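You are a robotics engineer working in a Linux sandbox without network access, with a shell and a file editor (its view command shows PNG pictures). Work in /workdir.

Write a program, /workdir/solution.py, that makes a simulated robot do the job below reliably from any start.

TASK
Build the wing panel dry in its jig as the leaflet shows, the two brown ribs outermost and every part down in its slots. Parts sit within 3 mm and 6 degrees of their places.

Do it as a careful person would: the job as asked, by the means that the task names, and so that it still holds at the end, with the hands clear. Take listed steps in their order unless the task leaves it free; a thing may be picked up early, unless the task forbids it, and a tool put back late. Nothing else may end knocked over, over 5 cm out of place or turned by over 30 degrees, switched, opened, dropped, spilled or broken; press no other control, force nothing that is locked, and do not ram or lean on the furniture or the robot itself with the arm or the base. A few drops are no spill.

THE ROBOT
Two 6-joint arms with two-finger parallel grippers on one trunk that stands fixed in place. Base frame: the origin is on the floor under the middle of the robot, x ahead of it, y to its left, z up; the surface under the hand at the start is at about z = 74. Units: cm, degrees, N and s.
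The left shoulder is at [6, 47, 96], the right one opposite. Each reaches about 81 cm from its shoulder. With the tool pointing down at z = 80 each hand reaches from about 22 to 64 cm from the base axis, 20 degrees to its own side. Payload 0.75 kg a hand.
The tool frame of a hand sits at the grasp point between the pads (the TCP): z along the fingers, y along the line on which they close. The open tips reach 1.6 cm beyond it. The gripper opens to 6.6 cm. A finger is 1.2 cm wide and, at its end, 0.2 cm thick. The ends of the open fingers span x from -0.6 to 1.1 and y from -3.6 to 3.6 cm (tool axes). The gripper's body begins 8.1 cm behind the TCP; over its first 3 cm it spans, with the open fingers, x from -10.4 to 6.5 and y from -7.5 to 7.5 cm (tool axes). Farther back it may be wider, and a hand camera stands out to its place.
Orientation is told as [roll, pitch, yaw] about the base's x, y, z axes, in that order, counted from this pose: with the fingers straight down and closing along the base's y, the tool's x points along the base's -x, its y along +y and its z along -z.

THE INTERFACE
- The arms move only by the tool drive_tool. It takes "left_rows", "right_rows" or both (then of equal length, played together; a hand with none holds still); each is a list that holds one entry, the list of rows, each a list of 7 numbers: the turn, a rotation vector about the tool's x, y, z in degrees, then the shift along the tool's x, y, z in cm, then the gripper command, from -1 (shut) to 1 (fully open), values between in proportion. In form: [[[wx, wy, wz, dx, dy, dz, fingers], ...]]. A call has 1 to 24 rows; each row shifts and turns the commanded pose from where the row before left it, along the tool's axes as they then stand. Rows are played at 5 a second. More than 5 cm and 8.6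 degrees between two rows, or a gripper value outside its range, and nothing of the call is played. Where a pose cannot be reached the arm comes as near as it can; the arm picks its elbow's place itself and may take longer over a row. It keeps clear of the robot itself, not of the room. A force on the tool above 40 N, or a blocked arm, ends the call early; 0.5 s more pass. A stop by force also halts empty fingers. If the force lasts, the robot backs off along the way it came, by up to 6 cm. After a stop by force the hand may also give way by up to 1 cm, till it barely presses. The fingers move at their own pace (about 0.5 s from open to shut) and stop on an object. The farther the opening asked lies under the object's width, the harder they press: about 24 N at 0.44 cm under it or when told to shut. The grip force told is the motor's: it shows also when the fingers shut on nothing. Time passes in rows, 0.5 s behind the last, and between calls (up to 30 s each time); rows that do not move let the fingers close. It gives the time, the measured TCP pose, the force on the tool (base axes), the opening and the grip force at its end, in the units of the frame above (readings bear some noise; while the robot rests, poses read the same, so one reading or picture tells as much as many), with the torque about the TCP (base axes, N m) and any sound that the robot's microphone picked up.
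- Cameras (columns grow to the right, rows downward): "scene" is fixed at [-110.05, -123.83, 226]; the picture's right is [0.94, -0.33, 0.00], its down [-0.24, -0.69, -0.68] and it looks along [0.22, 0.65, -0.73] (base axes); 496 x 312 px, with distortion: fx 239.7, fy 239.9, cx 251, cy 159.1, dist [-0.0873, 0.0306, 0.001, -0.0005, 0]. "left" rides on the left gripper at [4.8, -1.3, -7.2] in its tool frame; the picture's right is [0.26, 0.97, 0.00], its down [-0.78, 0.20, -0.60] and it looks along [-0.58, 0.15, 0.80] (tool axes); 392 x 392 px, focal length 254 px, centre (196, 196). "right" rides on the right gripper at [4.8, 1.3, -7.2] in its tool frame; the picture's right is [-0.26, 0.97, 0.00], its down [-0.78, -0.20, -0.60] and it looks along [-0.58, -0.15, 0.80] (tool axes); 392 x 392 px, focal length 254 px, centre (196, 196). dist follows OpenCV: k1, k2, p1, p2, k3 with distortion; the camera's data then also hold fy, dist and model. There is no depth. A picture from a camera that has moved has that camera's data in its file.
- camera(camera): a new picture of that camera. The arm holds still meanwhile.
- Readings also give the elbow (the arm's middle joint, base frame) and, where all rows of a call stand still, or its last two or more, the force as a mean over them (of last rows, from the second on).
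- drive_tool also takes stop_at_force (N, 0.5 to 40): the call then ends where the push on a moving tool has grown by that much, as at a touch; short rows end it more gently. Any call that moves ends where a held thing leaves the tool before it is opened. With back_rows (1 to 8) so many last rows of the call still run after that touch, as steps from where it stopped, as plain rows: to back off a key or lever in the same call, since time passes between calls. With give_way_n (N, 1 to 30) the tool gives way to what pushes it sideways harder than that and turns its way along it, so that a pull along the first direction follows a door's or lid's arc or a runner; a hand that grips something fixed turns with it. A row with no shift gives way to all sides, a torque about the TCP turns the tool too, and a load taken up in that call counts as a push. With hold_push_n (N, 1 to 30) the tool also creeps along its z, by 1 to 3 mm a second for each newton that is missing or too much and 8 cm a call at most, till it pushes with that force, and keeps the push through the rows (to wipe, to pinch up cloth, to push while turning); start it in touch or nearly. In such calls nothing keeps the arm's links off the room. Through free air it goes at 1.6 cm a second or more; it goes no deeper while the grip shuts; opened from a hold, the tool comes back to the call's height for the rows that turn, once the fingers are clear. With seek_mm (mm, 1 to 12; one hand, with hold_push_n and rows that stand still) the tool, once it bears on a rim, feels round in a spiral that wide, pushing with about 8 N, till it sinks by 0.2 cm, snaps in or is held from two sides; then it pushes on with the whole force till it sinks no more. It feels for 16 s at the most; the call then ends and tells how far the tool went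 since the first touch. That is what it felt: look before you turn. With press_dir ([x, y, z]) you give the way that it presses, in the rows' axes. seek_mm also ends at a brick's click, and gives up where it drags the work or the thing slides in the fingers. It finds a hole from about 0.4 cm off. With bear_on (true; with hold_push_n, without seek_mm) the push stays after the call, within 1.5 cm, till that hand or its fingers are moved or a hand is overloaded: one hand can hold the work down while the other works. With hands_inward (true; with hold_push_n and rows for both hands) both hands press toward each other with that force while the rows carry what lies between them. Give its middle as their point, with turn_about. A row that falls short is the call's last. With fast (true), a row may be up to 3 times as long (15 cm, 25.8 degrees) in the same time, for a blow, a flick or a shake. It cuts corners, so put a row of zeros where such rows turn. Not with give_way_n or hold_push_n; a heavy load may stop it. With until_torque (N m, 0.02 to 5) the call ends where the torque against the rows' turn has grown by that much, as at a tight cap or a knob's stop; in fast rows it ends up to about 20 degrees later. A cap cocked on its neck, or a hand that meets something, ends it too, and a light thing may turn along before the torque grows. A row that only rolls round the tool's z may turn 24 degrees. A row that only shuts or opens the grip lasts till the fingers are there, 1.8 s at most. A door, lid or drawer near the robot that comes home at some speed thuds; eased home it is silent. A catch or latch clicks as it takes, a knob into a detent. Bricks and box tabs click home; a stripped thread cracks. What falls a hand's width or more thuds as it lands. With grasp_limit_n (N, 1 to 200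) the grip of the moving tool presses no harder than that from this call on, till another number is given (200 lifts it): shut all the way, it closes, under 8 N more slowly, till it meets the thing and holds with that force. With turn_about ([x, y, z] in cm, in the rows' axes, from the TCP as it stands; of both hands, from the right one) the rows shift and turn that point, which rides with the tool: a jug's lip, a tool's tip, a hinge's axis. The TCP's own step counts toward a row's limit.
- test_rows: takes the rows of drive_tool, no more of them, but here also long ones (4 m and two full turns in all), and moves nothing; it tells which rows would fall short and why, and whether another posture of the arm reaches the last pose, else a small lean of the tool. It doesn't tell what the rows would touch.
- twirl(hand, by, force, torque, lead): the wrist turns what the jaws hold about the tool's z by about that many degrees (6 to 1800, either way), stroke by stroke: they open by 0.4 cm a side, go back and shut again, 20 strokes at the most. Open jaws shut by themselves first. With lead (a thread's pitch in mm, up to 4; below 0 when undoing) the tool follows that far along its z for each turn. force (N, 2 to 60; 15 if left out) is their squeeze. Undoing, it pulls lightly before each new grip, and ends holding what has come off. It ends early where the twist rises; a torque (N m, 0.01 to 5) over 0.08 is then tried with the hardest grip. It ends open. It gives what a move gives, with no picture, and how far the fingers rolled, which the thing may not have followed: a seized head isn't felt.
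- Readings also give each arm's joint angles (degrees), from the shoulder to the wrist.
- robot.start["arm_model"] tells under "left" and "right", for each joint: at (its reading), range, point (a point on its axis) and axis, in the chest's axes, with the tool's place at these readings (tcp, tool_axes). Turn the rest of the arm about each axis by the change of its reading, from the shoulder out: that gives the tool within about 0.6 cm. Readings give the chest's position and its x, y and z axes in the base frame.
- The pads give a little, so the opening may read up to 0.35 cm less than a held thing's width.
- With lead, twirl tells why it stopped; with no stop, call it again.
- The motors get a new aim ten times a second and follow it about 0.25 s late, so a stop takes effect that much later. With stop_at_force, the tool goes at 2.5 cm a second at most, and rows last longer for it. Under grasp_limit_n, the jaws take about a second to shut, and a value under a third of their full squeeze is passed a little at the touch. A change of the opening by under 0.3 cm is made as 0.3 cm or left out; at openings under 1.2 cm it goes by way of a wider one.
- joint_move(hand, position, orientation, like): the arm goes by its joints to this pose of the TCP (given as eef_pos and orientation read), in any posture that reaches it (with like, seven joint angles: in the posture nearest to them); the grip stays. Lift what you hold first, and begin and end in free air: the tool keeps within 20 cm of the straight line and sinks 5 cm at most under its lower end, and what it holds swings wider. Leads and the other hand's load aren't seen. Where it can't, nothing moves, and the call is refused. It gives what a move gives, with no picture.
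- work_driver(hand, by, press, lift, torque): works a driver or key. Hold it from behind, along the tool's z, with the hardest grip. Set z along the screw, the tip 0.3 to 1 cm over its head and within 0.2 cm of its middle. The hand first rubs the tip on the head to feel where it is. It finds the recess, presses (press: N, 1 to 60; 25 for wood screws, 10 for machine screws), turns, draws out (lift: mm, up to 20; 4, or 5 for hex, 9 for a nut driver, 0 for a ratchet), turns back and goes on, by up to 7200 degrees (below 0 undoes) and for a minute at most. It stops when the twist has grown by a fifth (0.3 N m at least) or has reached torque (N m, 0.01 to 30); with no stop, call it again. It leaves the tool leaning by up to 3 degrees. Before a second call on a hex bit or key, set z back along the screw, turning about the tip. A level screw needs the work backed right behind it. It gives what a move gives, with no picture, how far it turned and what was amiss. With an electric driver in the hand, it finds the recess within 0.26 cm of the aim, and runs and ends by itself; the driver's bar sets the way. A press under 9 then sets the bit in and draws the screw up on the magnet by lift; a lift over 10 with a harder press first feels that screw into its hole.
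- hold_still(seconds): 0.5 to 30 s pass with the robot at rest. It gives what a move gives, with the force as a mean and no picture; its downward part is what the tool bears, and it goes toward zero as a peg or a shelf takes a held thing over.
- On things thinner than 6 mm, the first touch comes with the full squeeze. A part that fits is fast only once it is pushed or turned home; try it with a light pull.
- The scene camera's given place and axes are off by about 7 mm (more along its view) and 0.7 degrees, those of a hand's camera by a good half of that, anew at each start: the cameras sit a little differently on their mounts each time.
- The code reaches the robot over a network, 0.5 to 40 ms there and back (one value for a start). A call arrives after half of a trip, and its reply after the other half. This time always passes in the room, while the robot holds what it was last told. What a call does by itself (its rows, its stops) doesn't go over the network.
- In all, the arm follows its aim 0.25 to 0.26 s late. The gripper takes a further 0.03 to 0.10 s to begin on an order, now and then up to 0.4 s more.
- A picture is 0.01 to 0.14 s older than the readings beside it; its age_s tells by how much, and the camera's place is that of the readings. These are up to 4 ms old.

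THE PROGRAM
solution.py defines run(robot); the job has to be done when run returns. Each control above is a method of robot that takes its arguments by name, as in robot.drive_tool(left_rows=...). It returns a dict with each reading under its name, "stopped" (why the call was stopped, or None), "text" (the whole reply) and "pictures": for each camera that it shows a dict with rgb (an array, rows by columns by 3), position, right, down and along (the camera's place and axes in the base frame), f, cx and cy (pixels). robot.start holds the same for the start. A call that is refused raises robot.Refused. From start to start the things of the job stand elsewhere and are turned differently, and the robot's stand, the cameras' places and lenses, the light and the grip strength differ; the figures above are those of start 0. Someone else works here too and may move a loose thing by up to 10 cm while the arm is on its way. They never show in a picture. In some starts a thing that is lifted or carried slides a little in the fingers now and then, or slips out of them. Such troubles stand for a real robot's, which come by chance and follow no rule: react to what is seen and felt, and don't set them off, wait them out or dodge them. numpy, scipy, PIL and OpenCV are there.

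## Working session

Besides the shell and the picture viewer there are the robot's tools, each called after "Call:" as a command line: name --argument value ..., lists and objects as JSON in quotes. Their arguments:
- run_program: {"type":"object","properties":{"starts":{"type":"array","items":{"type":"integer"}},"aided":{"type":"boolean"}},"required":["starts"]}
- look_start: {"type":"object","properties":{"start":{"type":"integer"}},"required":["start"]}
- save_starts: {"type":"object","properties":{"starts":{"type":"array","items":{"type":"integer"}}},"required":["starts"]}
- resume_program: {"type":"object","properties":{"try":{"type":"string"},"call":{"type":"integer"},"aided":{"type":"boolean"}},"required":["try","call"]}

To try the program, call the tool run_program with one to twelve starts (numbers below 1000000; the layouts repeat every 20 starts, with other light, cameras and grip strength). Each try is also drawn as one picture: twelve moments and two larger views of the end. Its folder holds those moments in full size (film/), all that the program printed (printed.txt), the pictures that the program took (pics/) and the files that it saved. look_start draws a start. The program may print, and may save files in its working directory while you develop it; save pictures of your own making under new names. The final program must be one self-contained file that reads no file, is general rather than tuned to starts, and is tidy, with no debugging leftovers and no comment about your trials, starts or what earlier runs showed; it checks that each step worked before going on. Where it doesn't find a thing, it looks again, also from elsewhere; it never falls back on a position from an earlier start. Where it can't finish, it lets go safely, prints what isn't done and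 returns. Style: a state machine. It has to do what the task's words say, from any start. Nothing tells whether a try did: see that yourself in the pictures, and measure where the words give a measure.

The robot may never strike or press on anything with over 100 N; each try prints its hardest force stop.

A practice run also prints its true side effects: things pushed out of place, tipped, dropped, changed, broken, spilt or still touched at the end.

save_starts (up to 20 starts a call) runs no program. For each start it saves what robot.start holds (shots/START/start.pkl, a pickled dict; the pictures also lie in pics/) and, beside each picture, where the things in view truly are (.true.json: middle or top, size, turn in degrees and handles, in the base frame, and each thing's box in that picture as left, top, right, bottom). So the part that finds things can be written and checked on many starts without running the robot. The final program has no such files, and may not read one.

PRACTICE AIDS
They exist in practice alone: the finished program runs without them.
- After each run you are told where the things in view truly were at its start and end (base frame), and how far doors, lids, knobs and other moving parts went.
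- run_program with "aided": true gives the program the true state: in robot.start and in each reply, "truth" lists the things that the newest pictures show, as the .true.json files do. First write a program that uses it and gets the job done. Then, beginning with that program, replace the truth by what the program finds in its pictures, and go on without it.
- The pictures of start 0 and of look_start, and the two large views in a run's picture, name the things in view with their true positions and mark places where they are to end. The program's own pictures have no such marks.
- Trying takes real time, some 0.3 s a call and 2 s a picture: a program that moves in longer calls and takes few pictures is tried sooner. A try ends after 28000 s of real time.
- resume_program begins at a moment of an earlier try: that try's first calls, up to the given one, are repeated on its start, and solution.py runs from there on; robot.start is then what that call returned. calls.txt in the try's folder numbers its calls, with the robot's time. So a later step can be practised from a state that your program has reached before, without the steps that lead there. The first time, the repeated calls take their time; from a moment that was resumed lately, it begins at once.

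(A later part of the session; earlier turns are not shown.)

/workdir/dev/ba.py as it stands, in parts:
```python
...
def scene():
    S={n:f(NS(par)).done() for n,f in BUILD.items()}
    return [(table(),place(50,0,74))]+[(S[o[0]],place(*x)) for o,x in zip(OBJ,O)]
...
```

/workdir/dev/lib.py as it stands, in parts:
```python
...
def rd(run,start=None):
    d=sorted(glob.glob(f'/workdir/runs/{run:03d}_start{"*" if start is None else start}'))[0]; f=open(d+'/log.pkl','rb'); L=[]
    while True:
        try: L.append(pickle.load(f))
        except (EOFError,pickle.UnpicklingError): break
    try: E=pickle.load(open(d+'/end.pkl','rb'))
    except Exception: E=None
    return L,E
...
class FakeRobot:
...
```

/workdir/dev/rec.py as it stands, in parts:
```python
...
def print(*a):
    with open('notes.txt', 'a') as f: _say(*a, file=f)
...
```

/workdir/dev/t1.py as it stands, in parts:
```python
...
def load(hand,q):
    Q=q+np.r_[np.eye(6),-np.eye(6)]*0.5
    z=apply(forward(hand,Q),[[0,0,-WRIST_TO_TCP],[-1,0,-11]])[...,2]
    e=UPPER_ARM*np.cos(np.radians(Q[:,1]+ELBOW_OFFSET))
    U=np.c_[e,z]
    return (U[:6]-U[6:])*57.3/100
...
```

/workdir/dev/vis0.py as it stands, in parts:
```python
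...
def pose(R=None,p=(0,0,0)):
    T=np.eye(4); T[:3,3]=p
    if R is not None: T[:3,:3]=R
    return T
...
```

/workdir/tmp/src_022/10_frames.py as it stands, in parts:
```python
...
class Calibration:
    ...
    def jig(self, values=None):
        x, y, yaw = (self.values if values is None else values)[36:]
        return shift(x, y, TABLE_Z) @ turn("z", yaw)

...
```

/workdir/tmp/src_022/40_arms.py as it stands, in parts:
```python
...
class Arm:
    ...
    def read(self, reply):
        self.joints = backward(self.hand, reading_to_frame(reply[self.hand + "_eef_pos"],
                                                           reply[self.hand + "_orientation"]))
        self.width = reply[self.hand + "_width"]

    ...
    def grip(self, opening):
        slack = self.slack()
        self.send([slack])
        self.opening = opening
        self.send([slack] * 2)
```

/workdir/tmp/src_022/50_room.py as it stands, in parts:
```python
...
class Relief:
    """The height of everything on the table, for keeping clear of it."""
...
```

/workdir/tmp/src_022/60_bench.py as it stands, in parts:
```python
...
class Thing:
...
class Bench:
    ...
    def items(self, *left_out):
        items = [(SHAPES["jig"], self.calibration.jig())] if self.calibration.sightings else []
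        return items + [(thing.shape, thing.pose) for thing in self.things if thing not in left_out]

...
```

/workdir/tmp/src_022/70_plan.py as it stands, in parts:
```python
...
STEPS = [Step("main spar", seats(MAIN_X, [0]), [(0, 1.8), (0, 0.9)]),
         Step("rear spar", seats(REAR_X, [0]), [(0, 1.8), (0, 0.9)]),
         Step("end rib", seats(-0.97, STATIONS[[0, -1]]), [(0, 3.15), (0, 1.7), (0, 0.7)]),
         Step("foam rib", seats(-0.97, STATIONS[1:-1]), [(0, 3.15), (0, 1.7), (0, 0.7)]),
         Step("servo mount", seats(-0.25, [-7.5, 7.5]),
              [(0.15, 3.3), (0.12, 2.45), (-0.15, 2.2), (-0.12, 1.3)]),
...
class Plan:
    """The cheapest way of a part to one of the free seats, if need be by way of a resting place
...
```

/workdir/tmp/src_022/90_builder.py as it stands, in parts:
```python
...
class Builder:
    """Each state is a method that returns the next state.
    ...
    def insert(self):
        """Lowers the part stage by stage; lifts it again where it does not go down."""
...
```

```bash
cd /workdir && cat src/60_bench.py && cat dev/offline.py && cat tmp/t1.py tmp/t2.py
```

```text
# ---------------------------------------------------------------- the bench

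KIT = {"spar holder": 1, "rib holder": 1, "strip holder": 1, "trailing edge": 1, "leading edge": 1,
       "main spar": 1, "rear spar": 1, "carbon tube": 1, "stringer": 1, "foam rib": 5,
       "end rib": 2, "servo mount": 2}
SLOTS = {"spar holder": [(("main spar", "rear spar"), shift(2, 0, 0.58)),
                         (("rear spar", "main spar"), shift(-2, 0, 0.58))],
         "rib holder": [(("foam rib", "end rib"), shift(0, 3.5 * k, 0.58)) for k in range(-3, 4)],
         "strip holder": [(("carbon tube",), shift(8.2, 0, 1.4)),
                          (("stringer",), shift(4.2, 0, 1.4)),
                          (("leading edge",), shift(-0.55, 0, 1.4)),
                          (("trailing edge",), shift(-6.8, 0, 1.4))]}
FREE_ENDED = ("carbon tube", "stringer")
REVERSIBLE = ("main spar", "rear spar", *FREE_ENDED)
STRIPS = (*REVERSIBLE, "leading edge", "trailing edge")
HALF_TURN = turn("z", 180)
UPRIGHT = [np.eye(4)]
WORK_AREA = np.array([(32, -40), (68, 24)])
SURE, LIKELY = 0.3, 0.24


class Thing:
    def __init__(self, kind, pose):
        self.kind, self.shape, self.pose = kind, SHAPES[kind], pose
        self.length = norm(self.shape.high - self.shape.low)
        self.seat, self.examined = None, False
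        self.presses = self.rests = self.doubts = 0

    @property
    def middle(self):
        return apply(self.pose, self.shape.centre)


def filled(holder):
    """A holder as one shape with the parts that it is made for."""
    shape = Shape().include(SHAPES[holder], np.eye(4))
    for kinds, slot in SLOTS[holder]:
        if kinds[0] != "trailing edge":
            shape.include(SHAPES[kinds[0]], slot)
    return shape.finish()


def showing(backdrops, shape, pose, count=3):
    """The backdrops that show the most of a shape."""
    points = apply(pose, shape.outline(2.0))

    def worth(backdrop):
        seen = apply(inverse(backdrop.camera), points)
        x, y = np.round(project(seen)).astype(int).T
        inside = (x >= 0) & (x < SIZE) & (y >= 0) & (y < SIZE)
        return (~backdrop.hidden[y[inside], x[inside]] / norm(seen[inside])).sum()

    return [b for b in sorted(backdrops, key=worth, reverse=True)[:count] if worth(b) > 0]


def strength(result):
    return (result.score - 0.2) * result.count ** 0.5


def is_match(result, score=LIKELY):
    return result.score > score and result.count > 30


def best_fit(shape, guesses, doubt, backdrops, radius):
    results = [fit(shape, guess, doubt, showing(backdrops, shape, guess), radius) for guess in guesses]
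    return max(results, key=strength, default=Fit(None, 0, 0, None))


def tumbled(kind, tilted):
    """The ways in which a part may lie after a fall: rolled about its length, and maybe tilted."""
    shape = SHAPES[kind]
    size = shape.high - shape.low
    along, across = "xy" if size[0] > size[1] else "yx"
    last_roll = {"carbon tube": 0, "stringer": 90, "main spar": 180, "rear spar": 180}.get(kind, 330)
    turns = [turn(across, np.degrees(rise / size.max())) @ turn(along, roll) @ shift(*-shape.centre)
             for rise in ((0, -2.8, 2.8) if tilted else (0,)) for roll in range(0, last_roll + 1, 30)]
    return [shift(z=-apply(turned, shape.vertices)[:, 2].min()) @ turned for turned in turns]


def about_middle(shape, frames):
    return shift(*shape.centre) @ frames @ shift(*-shape.centre)


def most_upright(kind, pose):
    """Of the poses in which a part looks the same, the one that is nearest to upright."""
    rolls = {"carbon tube": np.arange(360), "stringer": [0, 180]}.get(kind, [0])
    poses = pose @ about_middle(SHAPES[kind], turn("y", rolls))
    return poses[poses[:, 2, 2].argmax()]


class Bench:
    """What is known of the things on the table."""

    def __init__(self, calibration):
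        self.calibration, self.things, self.fallen = calibration, [], set()
        self.bare, self.clutter = np.zeros(Relief.CELLS, np.float32), 3.5

    def area(self):
        """The part of the table, around the jig, where the kit may be."""
        x, y = self.calibration.jig()[:2, 3]
        return np.array([(x - 26, y - 54), (x + 18, y + 51)])

    def origin(self):
        """The frame on which the table and the leaflet depend: the jig's, or while that is being
        searched for, the middle of the area before the robot."""
        if self.calibration.sightings:
            return self.calibration.jig()
        return shift(*WORK_AREA.mean(0), TABLE_Z)

    def items(self, *left_out):
        items = [(SHAPES["jig"], self.calibration.jig())] if self.calibration.sightings else []
        return items + [(thing.shape, thing.pose) for thing in self.things if thing not in left_out]

    def relief(self, *left_out):
        return Relief(self.items(*left_out), self.origin(), self.clutter)

    def backdrops(self, pictures, *left_out):
        items = [(SHAPES["table"], self.origin()), *self.items(*left_out)]
        return [Drawing(picture, items + picture.intruders) for picture in pictures]

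    def behind_jig(self, picture):
        """The backdrop for a camera that may be off so far that the jig seems sunk in the table."""
        table = (SHAPES["table"], self.origin() @ shift(z=-6))
        return [Drawing(picture, [table, *self.items()[1:], *picture.intruders])]

    def on_jig(self, points):
        local = apply(inverse(self.calibration.jig()), points)
        return (np.abs(local[..., :2]) < SHAPES["jig"].high[:2]).all(-1)

    def missing(self, kind):
        return KIT[kind] - sum(thing.kind == kind for thing in self.things)

    def free_slots(self, part):
        """The poses, either way round, that a part would have in its empty places in the holders."""
        poses = [holder.pose @ slot for holder in self.things
                 for kinds, slot in SLOTS.get(holder.kind, ()) if part.kind == kinds[0]]
        others = [thing for thing in self.things if thing is not part and thing.kind not in SLOTS]
        poses = [pose for pose in poses
                 if all(norm(other.middle - apply(pose, part.shape.centre)) > 2.5 for other in others)]
        return np.reshape([(pose, pose @ HALF_TURN) for pose in poses], (-1, 4, 4))

    def find_jig(self, picture):
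        """Searches one picture for the jig, with a camera that is still off by some degrees."""
        shape, doubt = SHAPES["jig"], spread(1.5, 1.5, 1.5, 3, 3, 3)
        guesses = search(shape, UPRIGHT, self.backdrops([picture]), [0], WORK_AREA, 16, 36)
        guesses = [guess for guess in guesses if abs(heading(guess)) < 45]
        backdrops = self.behind_jig(picture)
        best = best_fit(shape, guesses[:6], doubt, backdrops, 30)
        if best.count:
            best = best_fit(shape, best.pose @ shift(y=np.arange(-10, 11, 5)), doubt, backdrops, 20)
        if best.score < SURE or best.count < 200:
            return False
        self.calibration.guess_jig(best.pose)
        self.calibration.learn(picture.hand, picture.joints, inverse(picture.camera) @ best.pose,
                               best.covariance)
        return True

    def learn_from(self, picture):
        """Improves the calibration by the jig in a picture; tells whether that showed it."""
        calibration, backdrops = self.calibration, self.behind_jig(picture)
        doubt = calibration.doubt(picture.hand, picture.joints)
        radius = 40 if calibration.count(picture.hand) < 3 else 16
        best = Fit(None, 0, 0, None)
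        for widening in (1, 2, 4)[:3 if radius == 40 else 1]:
            result = fit(SHAPES["jig"], calibration.jig(), doubt * widening + spread(*[0.2] * 6),
                         backdrops, radius)
            best = max(best, result, key=strength)
            if best.score > 0.5:
                break
        if best.score < SURE or best.count < 150:
            return False
        best = fit(SHAPES["jig"], best.pose, spread(2, 2, 2, 5, 5, 5), backdrops)
        calibration.learn(picture.hand, picture.joints, inverse(picture.camera) @ best.pose,
                          best.covariance)
        return True

    def register(self, picture):
        """Corrects the camera's place for this one picture, if that shows enough of the jig."""
        doubt = 4 * self.calibration.doubt(picture.hand, picture.joints)
        result = fit(SHAPES["jig"], self.origin(), doubt, self.behind_jig(picture))
        if result.score > SURE and result.count > 150:
            true_camera = self.origin() @ inverse(result.pose) @ picture.camera
            picture.correction = inverse(picture.camera) @ true_camera
        return picture

    def contents(self, holder):
        """The parts that stand in a holder."""
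        return [thing for thing in self.things for _, slot in SLOTS.get(holder.kind, ())
                if thing is not holder and norm((thing.pose - holder.pose @ slot)[:3, 3]) < 0.6]

    def review(self, pictures, area):
        """Checks the loose things against new pictures, and searches the area for missing ones."""
        for thing in sorted([thing for thing in self.things if thing.seat is None],
                            key=lambda thing: thing.kind in SLOTS):
            result = best_fit(thing.shape, [thing.pose], spread(0.2, 0.2, 0.1, 0.5, 0.5, 0.5),
                              self.backdrops(pictures, thing), 0)
            if result.count > 60 and result.score + 0.05 * len(self.contents(thing)) < LIKELY:
                self.things.remove(thing)
        for kind in KIT:
            find = self.find_holder if kind in SLOTS else self.find_part
            while self.missing(kind) and find(kind, pictures, area):
                pass
        self.map_bare_table(pictures)

    def add(self, kind, result):
        """Takes a match as a new thing, if it is a sure one and no other thing is in its place."""
        thing = Thing(kind, result.pose)
        peers = [other for other in self.things if (other.kind in SLOTS) == (kind in SLOTS)]
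        if not is_match(result, SURE) or any(norm(peer.middle - thing.middle) < 1.0 for peer in peers):
            return None
        thing.examined = kind not in STRIPS and kind not in self.fallen
        self.things.append(thing)
        return thing

    def find_holder(self, kind, pictures, area):
        backdrops, doubt = self.backdrops(pictures), spread(0.4, 0.6, 0.05, 0.1, 0.1, 2)
        for shape in (filled(kind), SHAPES[kind]):
            guesses = search(shape, UPRIGHT, backdrops, [0], area, 6)
            result = best_fit(shape, guesses, doubt, backdrops, 12)
            if result.score < 0.7 * SURE:
                continue
            pitch = 5 if kind == "spar holder" else 3.5
            result = best_fit(shape, result.pose @ shift(y=[-pitch, 0, pitch]), doubt, backdrops, 8)
            holder = Thing(kind, result.pose)
            self.things.append(holder)
            parts = self.find_in_slots(holder, pictures)
            self.things.remove(holder)
            result = best_fit(holder.shape, [holder.pose], doubt / 9, self.backdrops(pictures), 0)
            if self.add(kind, result._replace(score=result.score + 0.05 * len(parts))):
                return True
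        return False

    def find_in_slots(self, holder, pictures):
        """Finds out which part, if any, stands in each place where a holder is meant to have one."""
        slots = [(kinds, Thing(kinds[0], holder.pose @ slot)) for kinds, slot in SLOTS[holder.kind]]
        slots = [(kinds, stand_in) for kinds, stand_in in slots
                 if all(norm(thing.middle - stand_in.middle) > 1 for thing in self.things
                        if thing is not holder)]
        self.things += [stand_in for _, stand_in in slots]
        doubt, parts = spread(0.1, 0.1, 0.05, 0.3, 0.3, 0.3), []
        for kinds, stand_in in slots:
            self.things.remove(stand_in)
            backdrops = showing(self.backdrops(pictures), stand_in.shape, stand_in.pose)
            guesses = [stand_in.pose, stand_in.pose @ HALF_TURN]
            results = {kind: best_fit(SHAPES[kind], guesses, doubt, backdrops, 0) for kind in kinds}
            kind = max(kinds, key=lambda kind: strength(results[kind]))
            if results[kind].count and sum(part.kind == kind for part in parts) < KIT[kind]:
                parts += filter(None, [self.add(kind, results[kind])])
        return parts

    def match_standing(self, kind, backdrops, area, hints):
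        shape = SHAPES[kind]
        doubt = spread(0.4, 0.8, 0.4, 2, 8, 60 / norm(shape.high - shape.low))
        guesses = search(shape, UPRIGHT, backdrops, [0, 0.6, 1.4], area, 6, 6.0)
        result = best_fit(shape, [*hints, *guesses], doubt, backdrops, 12)
        if not result.count:
            return result
        unrolled = result.pose @ turn("y", np.degrees(np.arcsin(result.pose[2, 0])))
        results = [best_fit(shape, [guess], doubt, backdrops, 12)
                   for guess in (unrolled, unrolled @ HALF_TURN)]
        return max([result, *results],
                   key=lambda result: strength(result) * result.pose[2, 2] ** 4 if result.count else 0)

    def match_fallen(self, kind, backdrops, area):
        """In a small area the part may also lie on top of other things."""
        shape, small = SHAPES[kind], np.ptp(area, axis=0).max() < 45
        size = shape.high - shape.low
        doubt = carried(spread(0.5, 0.5, 0.5, *np.where(size == size.max(), 12, 80 / size.max())),
                        adjoint(shift(*shape.centre)))
        heights = np.arange(0, 5.0 if small else 1.5, 0.7)
        results = [best_fit(shape, [guess], doubt, backdrops, 14)
                   for guess in search(shape, tumbled(kind, small), backdrops, heights, area, 24, 6.0)]
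        flips = about_middle(shape, from_twist(180 * np.eye(6)[[3, 4, 5]]))
        guesses = [guess for result in sorted(results, key=strength)[-3:] if result.count
                   for guess in (result.pose, *result.pose @ flips)]
        return best_fit(shape, guesses, doubt / 2, backdrops, 10)

    def match(self, kind, backdrops, area, hints=()):
        """The best match of a part within an area, whichever way round it is."""
        result = self.match_standing(kind, backdrops, area, hints)
        if kind in self.fallen:
            fallen = self.match_fallen(kind, backdrops, area)
            if strength(fallen) > 1.1 * strength(result):
                result = fallen
        if not is_match(result):
            return result
        if kind in STRIPS:
            result = find_ends(SHAPES[kind], result, backdrops)
        return result._replace(pose=most_upright(kind, result.pose))

    def find_part(self, kind, pictures, area):
        result = self.match(kind, self.backdrops(pictures), area)
        return result.count and self.add(kind, result)

    def map_bare_table(self, pictures):
        """Marks where the pictures show nothing but the table top."""
        x, y = Relief.centres()
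        points = np.stack(np.broadcast_arrays(x, y, TABLE_Z), -1)
        votes = np.zeros(Relief.CELLS, np.float32)
        for backdrop in self.backdrops(pictures):
            pixels, free = in_sight(backdrop, points)
            vote = np.float32(0.5 - true_tones(backdrop)[1]) * ~backdrop.hidden * (backdrop.face == 1)
            votes += free * sample(vote, pixels)
        self.bare = np.where(votes == 0, self.bare, votes)
exec(open('/workdir/dev/lib.py').read())
def cam_frame(d):
    T=shift(*d['position']); T[:3,:3]=Rotation.from_matrix(np.array([d['right'],d['down'],d['along']]).T).as_matrix(); return T
def load_pics(run,start):
    S=pickle.load(open(f'/workdir/shots/{start}/start.pkl','rb')); cal=Calibration()
    mount={h:inverse(forward(h,read_q(S,h)))@cam_frame(S['pictures'][h]) for h in HANDS}
    P=[]
    for f in sorted(glob.glob(f'/workdir/runs/{run:03d}_start{start}/pics/*.json'),key=lambda f:int(f.split('/')[-1].split('_')[0])):
        n,h=f.split('/')[-1][:-5].split('_')
        if int(n)==0 or h=='scene': continue
        q=backward(h,cam_frame(json.load(open(f)))@inverse(mount[h]))
        p=Picture(cv2.imread(f[:-4]+'png')[:,:,::-1],h,q,6.6,cal); p.n=int(n); P.append(p)
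    b=Bench(cal); i=0
    while not b.find_jig(P[i]): i+=1
    i+=1
    while cal.count('left')<7: b.learn_from(P[i]); i+=1
    return S,b,P,i
exec(open('/workdir/dev/offline.py').read())
S,b,P,i=load_pics(22,126)
print(b.calibration.values[36:], [p.n for p in P[i:i+12]])
J=b.calibration.jig()
pics=P[i:i+8]
b.review(pics,b.area())
b.things=[t for t in b.things if t.kind in SLOTS]
print([(t.kind,t.middle) for t in b.things])
for st in STEPS[:-1]:
    for s in st.seats: t=Thing(st.kind,J@s); t.seat=s; b.things.append(t)
pickle.dump((S,b,P),open('/workdir/tmp/c126.pkl','wb'))
b.fallen.add('trailing edge')
Q=[p for p in P if 799<=p.n<=803]
area=np.clip(np.array([58.8,-18.5])+[[-13],[13]],*b.area())
b.review(Q,area)
t=b.things[-1]; print(t.kind,t.middle,t.pose[:3,:3],heading(t.pose))
B=Builder(FakeRobot(S)); 
for a in B.arms.values(): a.calibration=b.calibration
pl=Plan(t,STEPS[-1].seats,list(B.arms.values()),b,0); print(pl.cost)
sheet([dots(x,t.shape,t.pose,2) for x in b.backdrops(Q,t)],'/workdir/tmp/a.png',3)
pickle.dump(t.pose,open('/workdir/tmp/te126.pkl','wb'))
exec(open('/workdir/dev/offline.py').read())
S,b,P,i=load_pics(22,124)
print(b.calibration.values[36:], [p.n for p in P[i:i+12]])
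J=b.calibration.jig()
pics=[p for p in P if 57<=p.n<=82]
b.review(pics,b.area())
print([(t.kind,t.middle) for t in b.things])
b.things=[t for t in b.things if t.kind not in('main spar','rear spar','end rib')]
for st in STEPS[:2]:
    for s in st.seats: t=Thing(st.kind,J@s); t.seat=s; b.things.append(t)
t=Thing('end rib',J@STEPS[2].seats[1]); t.seat=STEPS[2].seats[1]; b.things.append(t)
Q=[p for p in P if 291<=p.n<=301]
area=np.clip(np.array([29,0])+[[-13],[13]],*b.area())
r=b.match('end rib',b.backdrops(Q),area); print(r.score,r.count,r.pose)
t=Thing('end rib',r.pose); b.things.append(t)
pickle.dump((S,b,P),open('/workdir/tmp/c124.pkl','wb'))
ims=[]
for p in P:
    if 283<=p.n<=488:
        B=b.backdrops([p],t)
        r=max((best_fit(t.shape,[t.pose],spread(0.25,0.25,0.15,1,1,1),B,rad) for rad in (0,18)),key=lambda r:r.score)
        if r.count:
            print(p.n,p.hand,round(r.score,2),r.count,twist_between(t.pose,r.pose))
            if p.n in (283,289,306,322,338,355,299): ims.append(show(B[0],t.shape,r.pose,4))
w=max(i.shape[1] for i in ims); cv2.imwrite('/workdir/tmp/a.png',np.vstack([np.pad(i,((0,4),(0,w-i.shape[1]),(0,0))) for i in ims]))
```

```bash
cd /workdir && cat dev/lib.py | head -80; cat > tmp/t3.py <<'E'
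exec(open('/workdir/dev/offline.py').read())
S,b,P=pickle.load(open('/workdir/tmp/c126.pkl','rb'))
t=Thing('trailing edge',pickle.load(open('/workdir/tmp/te126.pkl','rb'))); b.things.append(t)
print(t.middle, t.pose[:3,:3], b.calibration.jig()[:3,3])
B=Builder(FakeRobot(S))
for a in B.arms.values(): a.calibration=b.calibration
for foot in (11,13,15,17,19,30):
    Relief.LEAFLET_FOOT=foot
    for v in (0,):
        pl=Plan(t,STEPS[-1].seats,list(B.arms.values()),b,v); print(foot,pl.cost,pl.grip.arm.hand,pl.play)
E
python3 tmp/t3.py
```

```text
import sys,glob,pickle,json,time
sys.path[:0]=['/workdir']
from tools import sheet,zoom,plot
for f in sorted(glob.glob('/workdir/src/*.py')): exec(compile(open(f).read(),f,'exec'))
np.set_printoptions(suppress=True,precision=2,linewidth=200)
NAMES={'main spar':'main spar','rear spar':'rear spar','end rib':'end rib','foam core rib':'foam rib','servo mount':'servo mount','carbon tube':'carbon tube','spruce stringer':'stringer','leading edge strip':'leading edge','trailing edge strip':'trailing edge','spar holder':'spar holder','rib holder':'rib holder','strip holder':'strip holder'}
def read_q(r,h):
    T=shift(*r[h+'_eef_pos']); T[:3,:3]=Rotation.from_euler('xyz',r[h+'_orientation'],degrees=True).as_matrix()
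    return backward(h,T@DOWN)
TAB=(Shape().patch(0,0,-0.02,200,240,'table').finish(),shift(50,0,74))
def overlay(pic,items,back=(TAB,),s=2,gamma=0.8,text=''):
    im=cv2.resize((255*(pic.rgb[:,:,::-1]/255)**gamma).astype(np.uint8),None,fx=s,fy=s,interpolation=cv2.INTER_CUBIC)
    for k,(sh,T) in enumerate(items):
        d=Drawing(pic,list(back)+[x for j,x in enumerate(items) if j!=k])
        P=d.visible_edges(sh,T)[0]
        for u in (project(P)+0.5)*s-0.5: cv2.circle(im,tuple(np.round(u*16).astype(int)),int(6*s),[(0,0,255),(0,255,0),(255,0,255),(0,255,255)][k%4],-1,cv2.LINE_AA,4)
    m=cv2.resize(pic.hidden().astype(np.uint8),None,fx=s,fy=s,interpolation=cv2.INTER_NEAREST)
    cv2.drawContours(im,cv2.findContours(m,cv2.RETR_LIST,cv2.CHAIN_APPROX_NONE)[0],-1,(255,120,0),1)
    cv2.putText(im,text,(5,15),0,0.5,(0,255,255),1)
    return im
def rd(run,start=None):
    d=sorted(glob.glob(f'/workdir/runs/{run:03d}_start{"*" if start is None else start}'))[0]; f=open(d+'/log.pkl','rb'); L=[]
    while True:
        try: L.append(pickle.load(f))
        except (EOFError,pickle.UnpicklingError): break
    try: E=pickle.load(open(d+'/end.pkl','rb'))
    except Exception: E=None
    return L,E
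def restore(E):
    cal=Calibration(); cal.values=E['values']; cal.sightings=E['sightings']; cal.expected=E['expected']; cal.covariance=E['covariance']; return cal
def pictures(L,cal):
    out=[]; last=L[0][2]
    for n,(name,k,r) in enumerate(L):
        if isinstance(r,str): continue
        if name=='camera':
            h=k['camera']; p=Picture(r['pictures'][h]['rgb'],h,read_q(last,h),last[h+'_width'],cal); p.n=n; p.truth=r.get('truth'); p.raw=r['pictures'][h]; out.append(p)
        else: last=r
    return out
def survey_run(k): return rd(9 if k==1 else 10 if k<=10 else 11,k)
def truths(L):
    out={}
    for name,k,r in L:
        if isinstance(r,dict):
            for t in r.get('truth') or []:
                if t['name'] in NAMES: out[(NAMES[t['name']],tuple(np.round(t['centre'][:2])))]=t
    return [(k[0],t) for k,t in out.items()]
def compare(things,T):
    rows=[]
    for th in things:
        c=apply(th.pose,th.shape.centre); cand=[t for k,t in T if k==th.kind]
        if not cand: rows.append((th.kind,c,None,None,None)); continue
        t=min(cand,key=lambda t:norm(np.array(t['centre'])-c)); dy=heading(th.pose)-t['yaw']-90-(90 if th.kind=='strip holder' else 0)*0
        rows.append((th.kind,c,np.array(t['centre']),dy,t))
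    A=np.array([r[1][:2] for r in rows if r[2] is not None]); B=np.array([r[2][:2] for r in rows if r[2] is not None])
    if not len(A): return []
    w=np.ones(len(A)); J=np.zeros((len(A),2,3)); J[:,0,0]=J[:,1,1]=1; J[:,0,2]=-A[:,1]/57.3; J[:,1,2]=(A[:,0]-50)/57.3
    for _ in range(10):
        x=np.linalg.solve(np.einsum('n,nij,nik->jk',w,J,J)+1e-3*np.eye(3),np.einsum('n,nij,ni->j',w,J,B-A)); w=1/(1+(norm(B-A-J@x)/0.15)**2)
    out=[]
    for kind,c,tc,dy,t in rows:
        if tc is None: out.append((kind,None,None)); continue
        e=c+[x[0]-c[1]*x[2]/57.3,x[1]+(c[0]-50)*x[2]/57.3,0]-tc
        per=90 if kind=='strip holder' else 180 if kind in('main spar','rear spar','carbon tube','stringer','spar holder','rib holder','strip holder') else 360
        out.append((kind,e,(dy+x[2]+per/2)%per-per/2))
    return out

def show(back,sh,T,s=3,rot=True):
    P,_,n,*c=back.visible_edges(sh,T); px=project(P)
    if not len(P): return np.zeros((10,10,3),np.uint8)
    lk,off,best=find_steps(back.picture.rgb,px,n,*c,3)
    w=(best*np.exp(-0.5*(off/0.8)**2)).max(1)
    im=cv2.resize((255*(back.picture.rgb[:,:,::-1]/255)**0.7).astype(np.uint8),None,fx=s,fy=s,interpolation=cv2.INTER_CUBIC)
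    md=cv2.resize((255*(back.with_shape(sh,T).image()[:,:,::-1]/255)**0.7).astype(np.uint8),None,fx=s,fy=s,interpolation=cv2.INTER_NEAREST)
    for u,v in zip((px+0.5)*s-0.5,w): cv2.circle(md,tuple(np.round(u).astype(int)),2,(0,int(255*min(1,2*v)),int(255*min(1,2-2*v))),-1)
    lo=(np.clip(px.min(0)-10,0,391)*s).astype(int); hi=(np.clip(px.max(0)+10,0,391)*s).astype(int); w=np.s_[lo[1]:hi[1],lo[0]:hi[0]]
    return np.vstack([im[w],md[w]]) if hi[0]-lo[0]>hi[1]-lo[1] or not rot else np.rot90(np.hstack([im[w],md[w]]),-1).copy()

def moment(run,start,state,n):
    """bench, pictures and the thing at the state that began at call n; poses as after that state"""
    L,E=rd(run,start); d=glob.glob(f'/workdir/runs/{run:03d}_start{start}')[0]; S=pickle.load(open(d+'/snaps.pkl','rb'))
[ 61.25 -18.1   77.14] [[ 0.96 -0.19  0.2 ]
 [ 0.19  0.98  0.04]
 [-0.2   0.    0.98]] [ 51.46 -17.87  74.  ]
11 inf right 0.4
13 5.744196480034353 right 1.1
15 4.93641784003318 right 1.1
17 4.93641784003318 right 1.1
19 4.93641784003318 right 1.1
30 4.93641784003318 right 1.1
```

```bash
cd /workdir && ls shots | tr '\n' ' '; python3 - <<'E'
import json,glob
for s in range(20):
    fs=glob.glob(f'/workdir/shots/{s}/pics/*scene.true.json')
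    if not fs: continue
    d=json.load(open(fs[0]))
    th=d if isinstance(d,list) else d.get('things',d)
    for t in th:
        if 'leaflet' in json.dumps(t)[:80] or 'jig' in json.dumps(t)[:60]:
            print(s,json.dumps(t)[:260])
E
```

```text
0 1 10 11 12 124 126 13 14 15 16 17 18 19 2 3 4 5 6 7 8 9 11 {"name": "wing panel leaflet", "centre": [73.2, -13.8, 87.3], "size": [42.0, 19.3, 26.5], "yaw": -91.0, "tilt": 0, "foot_top_z": [74.0, 100.5], "box": [142, 40, 186, 82]}
```

```bash
cd /workdir && python3 - <<'E'
import json,glob
import numpy as np
for s in range(20):
    T={}
    for f in glob.glob(f'/workdir/shots/{s}/pics/*.true.json'):
        d=json.load(open(f))
        th=d if isinstance(d,list) else d.get('things',d)
        for t in th: T[t['name']]=t
    print(s,[ (n,t['centre'],t['size'],t['yaw']) for n,t in T.items() if 'leaflet' in n or 'jig' in n])
E
grep -h leaflet runs/022_start12[46]/*.txt | head; ls runs/022_start126; ls runs/022_start126/pics | tail -20
```

```text
0 []
1 []
2 []
3 []
4 []
5 []
6 []
7 []
8 []
9 []
10 []
11 [('wing panel leaflet', [73.2, -13.8, 87.3], [42.0, 19.3, 26.5], -91.0)]
12 []
13 []
14 []
15 []
16 []
17 []
18 []
19 []
calls.txt
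film
film.png
pics
printed.txt
solution.py
851_right.json
851_right.png
853_right.json
853_right.png
855_right.json
855_right.png
857_right.json
857_right.png
860_right.json
860_right.png
862_right.json
862_right.png
864_right.json
864_right.png
867_right.json
867_right.png
869_right.json
869_right.png
872_right.json
872_right.png
```

```bash
cd /workdir && cat src/20_shapes.py | sed -n 1,266p
```

```text
# ---------------------------------------------------------------- shapes
# A thing's x runs from the wing's nose to its tail, y along the span and z up
# from its underside.

COLOURS = dict(
    table=(119, 98, 69), plate=(178, 187, 186), rail=(140, 148, 147), block=(118, 135, 148),
    mark=(50, 58, 125), label=(190, 168, 50), white=(220, 226, 223), ply=(178, 168, 130),
    burnt=(80, 62, 52), green=(100, 165, 115), lime=(108, 175, 128), foam=(155, 192, 209),
    brown=(100, 74, 54), dark_brown=(64, 52, 46), rack=(66, 72, 76), blue=(56, 80, 132),
    tray=(192, 188, 150), carbon=(52, 54, 55), spruce=(200, 158, 100), grey=(80, 84, 84),
    balsa=(225, 222, 195), finger=(60, 62, 62))
STATIONS = np.arange(-15, 16, 5)
MAIN_X, REAR_X = -4.0, 3.5
PLATE_Z, RAIL_Z = 1.15, 2.15


class Shape:
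    """A body of flat faces, each of one colour."""

    def __init__(self):
        self.vertices, self.faces, self.paints = [], [], []

    def add_face(self, corners, paint):
        self.faces.append(np.array(corners))
        self.paints.append(paint)

    def loft(self, rings, paint, end_paint=None, skinned=False):
        """Joins polygons of equal corner count. If skinned, the outer bands have the end paint."""
        rings = np.array(rings, float)
        area = np.cross(rings[0], np.roll(rings[0], -1, 0)).sum(0)
        if area @ (rings[-1] - rings[0]).mean(0) < 0:
            rings = rings[:, ::-1]
        index = len(self.vertices) + np.arange(rings.size // 3).reshape(rings.shape[:2])
        following = np.roll(index, -1, 1)
        self.vertices += list(rings.reshape(-1, 3))
        for k in range(len(rings) - 1):
            for corners in zip(index[k], following[k], following[k + 1], index[k + 1]):
                self.add_face(corners, end_paint if skinned and k in (0, len(rings) - 2) else paint)
        self.add_face(index[0, ::-1], end_paint or paint)
        self.add_face(index[-1], end_paint or paint)
        return self

    def box(self, xs, ys, zs, paint, chamfer=0.0):
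        (x0, x1), (y0, y1) = sorted(xs), sorted(ys)
        levels = [(zs[0], 0), (zs[1] - chamfer, 0)] + [(zs[1], chamfer)] * (chamfer > 0)
        return self.loft([[(x0 + c, y0 + c, z), (x1 - c, y0 + c, z), (x1 - c, y1 - c, z),
                           (x0 + c, y1 - c, z)] for z, c in levels], paint)

    def bar(self, profile, length, paint, end_paint=None):
        rings = [[(x, y, z) for x, z in profile] for y in (-length / 2, length / 2)]
        return self.loft(rings, paint, end_paint)

    def decal(self, corners, paint):
        index = len(self.vertices) + np.arange(len(corners))
        self.vertices += list(np.array(corners, float))
        self.add_face(index, paint)
        return self

    def patch(self, x, y, z, width, length, paint):
        return self.decal([(x + a * width / 2, y + b * length / 2, z + 0.01)
                           for a, b in ((-1, -1), (1, -1), (1, 1), (-1, 1))], paint)

    def include(self, other, pose):
        first = len(self.vertices)
        self.vertices += list(apply(pose, other.vertices))
        for face, paint in zip(other.faces, other.paints):
            self.add_face(face + first, paint)
        return self

    def finish(self):
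        self.vertices = np.array(self.vertices)
        areas = np.array([np.cross(self.vertices[f], self.vertices[np.roll(f, -1)]).sum(0) / 2
                          for f in self.faces])
        self.areas = norm(areas)
        self.normals = areas / self.areas[:, None]
        self.anchors = np.array([face[0] for face in self.faces])
        self.colours = np.array([COLOURS[paint] for paint in self.paints], np.float32)
        self.low, self.high = self.vertices.min(0), self.vertices.max(0)
        self.centre = (self.low + self.high) / 2
        owners = {}
        for k, face in enumerate(self.faces):
            for pair in zip(face, np.roll(face, -1)):
                owners.setdefault(tuple(sorted(pair)), []).append(k)
        self.edges = np.array(list(owners))
        self.edge_faces = np.array([(faces[0], faces[-1]) for faces in owners.values()])
        self.gentle = ((self.normals[self.edge_faces].prod(1).sum(1) > 0.78)
                       & (np.ptp(self.edge_faces, axis=1) > 0)
                       & (np.ptp(self.colours[self.edge_faces], axis=1) == 0).all(1))
        return self

    def outline(self, step):
        """Points along all edges, about one in each cube of that size."""
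        points = np.concatenate([np.linspace(a, b, int(2 * norm(b - a) / step) + 2)
                                 for a, b in self.vertices[self.edges]])
        points = points[np.argsort(-norm(points - self.centre))]
        return points[np.unique(np.floor((points - self.centre) / step), axis=0,
                                return_index=True)[1]]

    def scatter(self, face, count):
        """Random points on one face."""
        corners = self.vertices[self.faces[face]]
        normal = self.normals[face]
        flat = np.delete(np.arange(3), np.abs(normal).argmax())
        contour = corners[:, flat].astype(np.float32)
        points = RANDOM.uniform(corners.min(0), corners.max(0), (4 * count, 3))
        axis = np.abs(normal).argmax()
        points[:, axis] -= (points - corners[0]) @ normal / normal[axis]
        inside = [cv2.pointPolygonTest(contour, tuple(p), False) >= 0 for p in points[:, flat]]
        return points[inside][:count]


def circle(x, z, radius, corners):
    angles = np.arange(corners) * 2 * np.pi / corners
    return np.c_[x + radius * np.cos(angles), z + radius * np.sin(angles)]


def notch(x, half_width, floor, before, after, chamfer):
    """The corners of a chamfered slot in an edge; the chamfer's sign leads into the material."""
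    wide = half_width + abs(chamfer)
    return [(x - wide, before), (x - half_width, before + chamfer), (x - half_width, floor),
            (x + half_width, floor), (x + half_width, after + chamfer), (x + wide, after)]


def jig_shape():
    shape = Shape().box((-11.05, 11.05), (-19.5, 19.5), (0, PLATE_Z), "plate")
    shape.patch(-10.43, 0, PLATE_Z, 1.27, 4, "white")
    for x in (MAIN_X, REAR_X):
        shape.box((x - 1.08, x + 1.08), (-18.42, 18.42), (PLATE_Z, RAIL_Z), "rail")
        for y in STATIONS:
            shape.patch(x, y, RAIL_Z, 2.16, 0.14, "mark")
        for end in (-1, 1):
            shape.loft([[(x + a, end * b, z) for a, b in (
                (c - 1.08, 16.2 + c), (-0.27 - c, 16.2 + c), (-0.27 - c, 17.53 + c),
                (0.27 + c, 17.53 + c), (0.27 + c, 16.2 + c), (1.08 - c, 16.2 + c),
                (1.08 - c, 18.42 - c), (c - 1.08, 18.42 - c))]
                for z, c in ((RAIL_Z, 0), (3.44, 0), (3.69, 0.25))], "block")
    for end in (-1, 1):
        shape.patch(-0.26, end * 7.5, PLATE_Z, 1.16, 3.55, "label")
        cradle, stop = (end * 11.4, end * 13.6), (end * 15.41, end * 16.61)
        for walls, stop_xs, top in (((-10.14, -9.54, -7.68, -7.07), (-9.35, -7.88), 3.36),
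                                    ((5.08, 5.69, 9.56, 10.16), (5.89, 9.36), 2.86)):
            shape.box(walls[::3], cradle, (PLATE_Z, RAIL_Z), "block")
            shape.box(walls[:2], cradle, (RAIL_Z, top), "block", 0.2)
            shape.box(walls[2:], cradle, (RAIL_Z, top), "block", 0.2)
            shape.box(stop_xs, stop, (PLATE_Z, top), "block", 0.2)
    return shape


def spar_shape(height, floor, edge_paint, face_paint):
    profile = [(17.5, height), (17.5, 0), (-17.5, 0), (-17.5, height)]
    for y in STATIONS:
        profile += notch(y, 0.33, floor, height, height, -0.18)
    rings = [[(x, y, z) for y, z in profile] for x in (-0.25, 0.25)]
    return Shape().loft(rings, edge_paint, face_paint)


def rib_shape(edge_paint, face_paint, layers):
    bottom = ([(-6.65, 0)] + notch(-3.0, 0.28, 1.47, 0, 0, 0.15)
              + notch(4.5, 0.28, 0.96, 0, 0, 0.15) + [(6.65, 0)])
    top = ([(-6.65, 2.31)] + notch(-5.09, 0.52, 1.66, 2.69, 2.9, -0.15)
           + [(-2.7, 3.03), (-1.2, 2.94), (0.3, 2.78)]
           + notch(2.47, 0.33, 1.57, 2.43, 2.28, -0.15) + [(4.8, 1.84), (6.65, 1.31)])
    shape = Shape().loft([[(x, y, z) for x, z in bottom + top[::-1]] for y in layers],
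                         edge_paint, face_paint, len(layers) > 2)
    for side in (-1, 1):
        hole = circle(0, 0, 1, 10)[::-side] * [0.9, 0.58] + [-0.3, 1.38]
        shape.decal(np.insert(hole, 1, 0.31 * side, 1), edge_paint)
    return shape


def servo_shape():
    return (Shape().box((-3.4, 3.4), (-2.1, 2.1), (0, 0.25), "tray")
            .box((-2.59, 0.59), (-0.6, 0.6), (0.25, 0.5), "blue")
            .box((-2.17, 0.17), (-0.6, 0.6), (0.5, 2.41), "blue")
            .box((-1.92, -0.1), (-0.25, 0.25), (2.72, 2.9), "white"))


def rib_holder_shape():
    shape = Shape().box((-6.6, 6.6), (-11.76, 11.76), (0, 0.58), "rack")
    for y in 3.5 * np.arange(-3, 4):
        for end in (-1, 1):
            for side in (-1, 1):
                shape.box((end * 4.86, end * 6.24), (y + side * 0.32, y + side * 0.89),
                          (0.58, 1.44), "rack", 0.15)
    return shape


def spar_holder_shape():
    shape = Shape().box((-3.18, 3.18), (-13.48, 13.48), (0, 0.58), "rack")
    for x in (-2, 2):
        for end in (-1, 1):
            for side in (-1, 1):
                shape.box((x + side * 0.28, x + side * 0.88), (end * 11.49, end * 13.48),
                          (0.58, 1.69), "rack", 0.2)
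    return shape


def strip_holder_shape():
    shape = Shape().box((-9.8, 9.8), (-1.5, 1.5), (0, 0.4), "rack")
    shape.box((-1.5, 1.5), (-9, 9), (0, 0.4), "rack")
    for ys in ((-11, -9), (9, 11)):
        shape.box((-9.8, 9.8), ys, (0, 1.4), "rack")
        for xs in ((7.25, 7.65), (8.75, 9.15)):
            shape.box(xs, ys, (1.4, 2.0), "rack")
    return shape


def table_shape():
    """The table top in the jig's axes, without the stretch behind the jig where the leaflet stands."""
    corners = [(-26, -109), (44, -109), (44, -22), (12, -22), (12, 25), (44, 25), (44, 51), (-26, 51)]
    return Shape().decal([(x, y, -0.01) for x, y in corners], "table")


def finger_shape():
    """The finger on the tool's +y side, with the hand shut."""
    sections = ((1.6, -0.15, 0.87, 0, 0.08), (-3.9, -2.2, 2.15, 0.42, 2.1),
                (-5.2, -2.7, 3.1, 0.52, 2.6), (-7.5, -2.0, 2.3, 0.7, 2.6))
    return Shape().loft([[(x0, y0, z), (x1, y0, z), (x1, y1, z), (x0, y1, z)]
                         for z, x0, x1, y0, y1 in sections], "finger")


def hand_shape():
    """All of the hand behind the fingers: rail, camera, housing and wrist."""
    return (Shape().box((-1.9, 2.1), (-7.6, 7.6), (-10.2, -7.5), "finger")
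            .box((4.3, 6.6), (-2.5, 2.5), (-9.3, -7.0), "finger")
            .bar([(-9.6, -9.1), (-11.2, -12.2), (-7.3, -14.3), (-3.5, -13), (-3.5, -11)],
                 5.4, "finger")
            .box((-3.6, 3.6), (-3.6, 3.6), (-23, -10.2), "finger"))


NOSE_PROFILE = [(0.9, 0), (0.9, 2.29), (0.1, 1.89), (-0.5, 1.43), (-0.82, 1.03), (-0.9, 0.71),
                (-0.8, 0.33), (-0.55, 0.08), (-0.1, 0)]
SHAPES = {kind: shape.finish() for kind, shape in {
    "table": table_shape(),
    "jig": jig_shape(),
    "spar holder": spar_holder_shape(),
    "rib holder": rib_holder_shape(),
    "strip holder": strip_holder_shape(),
    "main spar": spar_shape(2.9, 1.38, "burnt", "ply"),
    "rear spar": spar_shape(1.8, 0.89, "lime", "green"),
    "end rib": rib_shape("dark_brown", "brown", (-0.3, 0.3)),
    "foam rib": rib_shape("foam", "ply", (-0.3, -0.21, 0.21, 0.3)),
    "servo mount": servo_shape(),
    "carbon tube": Shape().bar(circle(0, 0.5, 0.5, 12), 32.6, "carbon"),
    "stringer": Shape().box((-0.3, 0.3), (-16.3, 16.3), (0, 0.8), "spruce"),
    "leading edge": Shape().bar(NOSE_PROFILE, 30.6, "grey"),
    "trailing edge": Shape().bar([(-1.9, 0), (1.9, 0), (1.9, 0.26), (-1.9, 1.28)], 30.6, "balsa"),
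    "finger": finger_shape(),
    "hand": hand_shape(),
}.items()}
FINGER_POINTS = SHAPES["finger"].outline(0.35)
FINGER_POINTS = FINGER_POINTS[(FINGER_POINTS[:, 2] > -2.5) | (np.arange(len(FINGER_POINTS)) % 4 == 0)]
BODY_POINTS = SHAPES["hand"].outline(2.0)


def both_fingers(points, opening):
    points = points + np.multiply.outer(opening, [[0, 0.5, 0]])
    return np.concatenate([points, points * [1, -1, 1]], -2)


def hand_items(tool, opening):
    mirrored = np.diag([1.0, -1, 1, 1])
    return [(SHAPES["hand"], tool), (SHAPES["finger"], tool @ shift(y=opening / 2)),
            (SHAPES["finger"], tool @ mirrored @ shift(y=opening / 2))]
```

View /workdir/runs/022_start126/film.png

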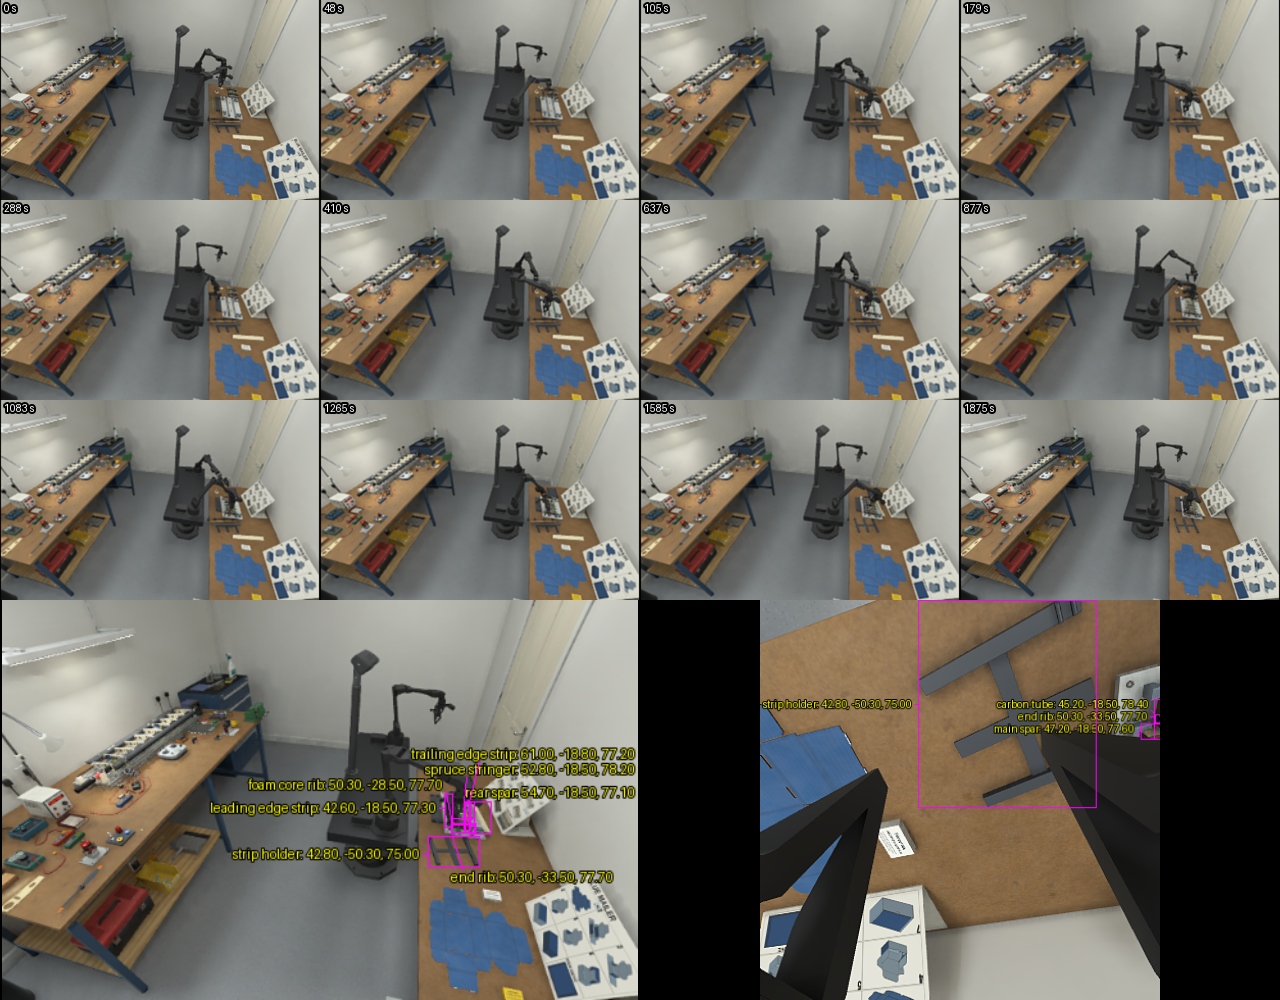

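```bash
cd /workdir && python3 - <<'E'
import cv2,numpy as np,glob
ims=[]
for s in range(20):
    f=glob.glob(f'/workdir/shots/{s}/pics/*scene.png')[0]
    im=cv2.imread(f)
    ims.append(im)
print(ims[0].shape)
import json
rows=[]
crop=[cv2.resize(i[20:150,200:400],None,fx=2,fy=2,interpolation=cv2.INTER_CUBIC) for i in ims]
cv2.imwrite('tmp/a.png',np.vstack([np.hstack(crop[k:k+4]) for k in range(0,20,4)]))
E
python3 - <<'E'
import sys; sys.path.insert(0,'/workdir')
exec(open('/workdir/dev/lib.py').read())
seen={}
for d in sorted(glob.glob('/workdir/runs/0*_start*')):
    run=int(d.split('/')[-1][:3]); st=int(d.split('start')[-1])
    if run not in (9,10,11): continue
    try: L,E=rd(run,st)
    except Exception as e: continue
    for name,k,r in L:
        if isinstance(r,dict):
            for t in r.get('truth') or []:
                if 'leaflet' in t['name'] or 'jig' in t['name']: seen.setdefault(st%20,{})[t['name']]=(t['centre'],t['size'],t['yaw'])
for k in sorted(seen): print(k,seen[k])
E
```

```text
(312, 496, 3)
0 {'wing panel leaflet': ([83.5, -3.7, 87.3], [42.0, 19.3, 26.5], -82.0)}
1 {'wing panel leaflet': ([75.7, -28.4, 87.3], [42.0, 19.3, 26.5], -86.0)}
4 {'wing panel leaflet': ([73.6, 4.5, 87.3], [42.0, 19.3, 26.5], -88.0)}
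6 {'wing panel leaflet': ([80.4, -9.1, 87.3], [42.0, 19.3, 26.5], -84.0)}
7 {'wing panel leaflet': ([74.0, -4.2, 87.3], [42.0, 19.3, 26.5], -94.0)}
8 {'wing panel leaflet': ([82.9, -3.3, 87.3], [42.0, 19.3, 26.5], -99.0)}
10 {'wing panel leaflet': ([79.4, 3.6, 87.3], [42.0, 19.3, 26.5], -94.0)}
11 {'wing panel leaflet': ([73.2, -13.8, 87.3], [42.0, 19.3, 26.5], -91.0)}
12 {'wing panel leaflet': ([82.2, -4.4, 87.3], [42.0, 19.3, 26.5], -87.0)}
14 {'wing panel leaflet': ([79.1, -0.9, 87.3], [42.0, 19.3, 26.5], -84.0)}
16 {'wing panel leaflet': ([79.7, 7.4, 87.3], [42.0, 19.3, 26.5], -99.0), 'mailer leaflet': ([83.6, -82.5, 87.3], [42.0, 19.3, 26.5], -90.0)}
18 {'wing panel leaflet': ([79.5, -7.4, 87.3], [42.0, 19.3, 26.5], -91.0)}
19 {'wing panel leaflet': ([86.1, -0.8, 87.3], [42.0, 19.3, 26.5], -96.0)}
```

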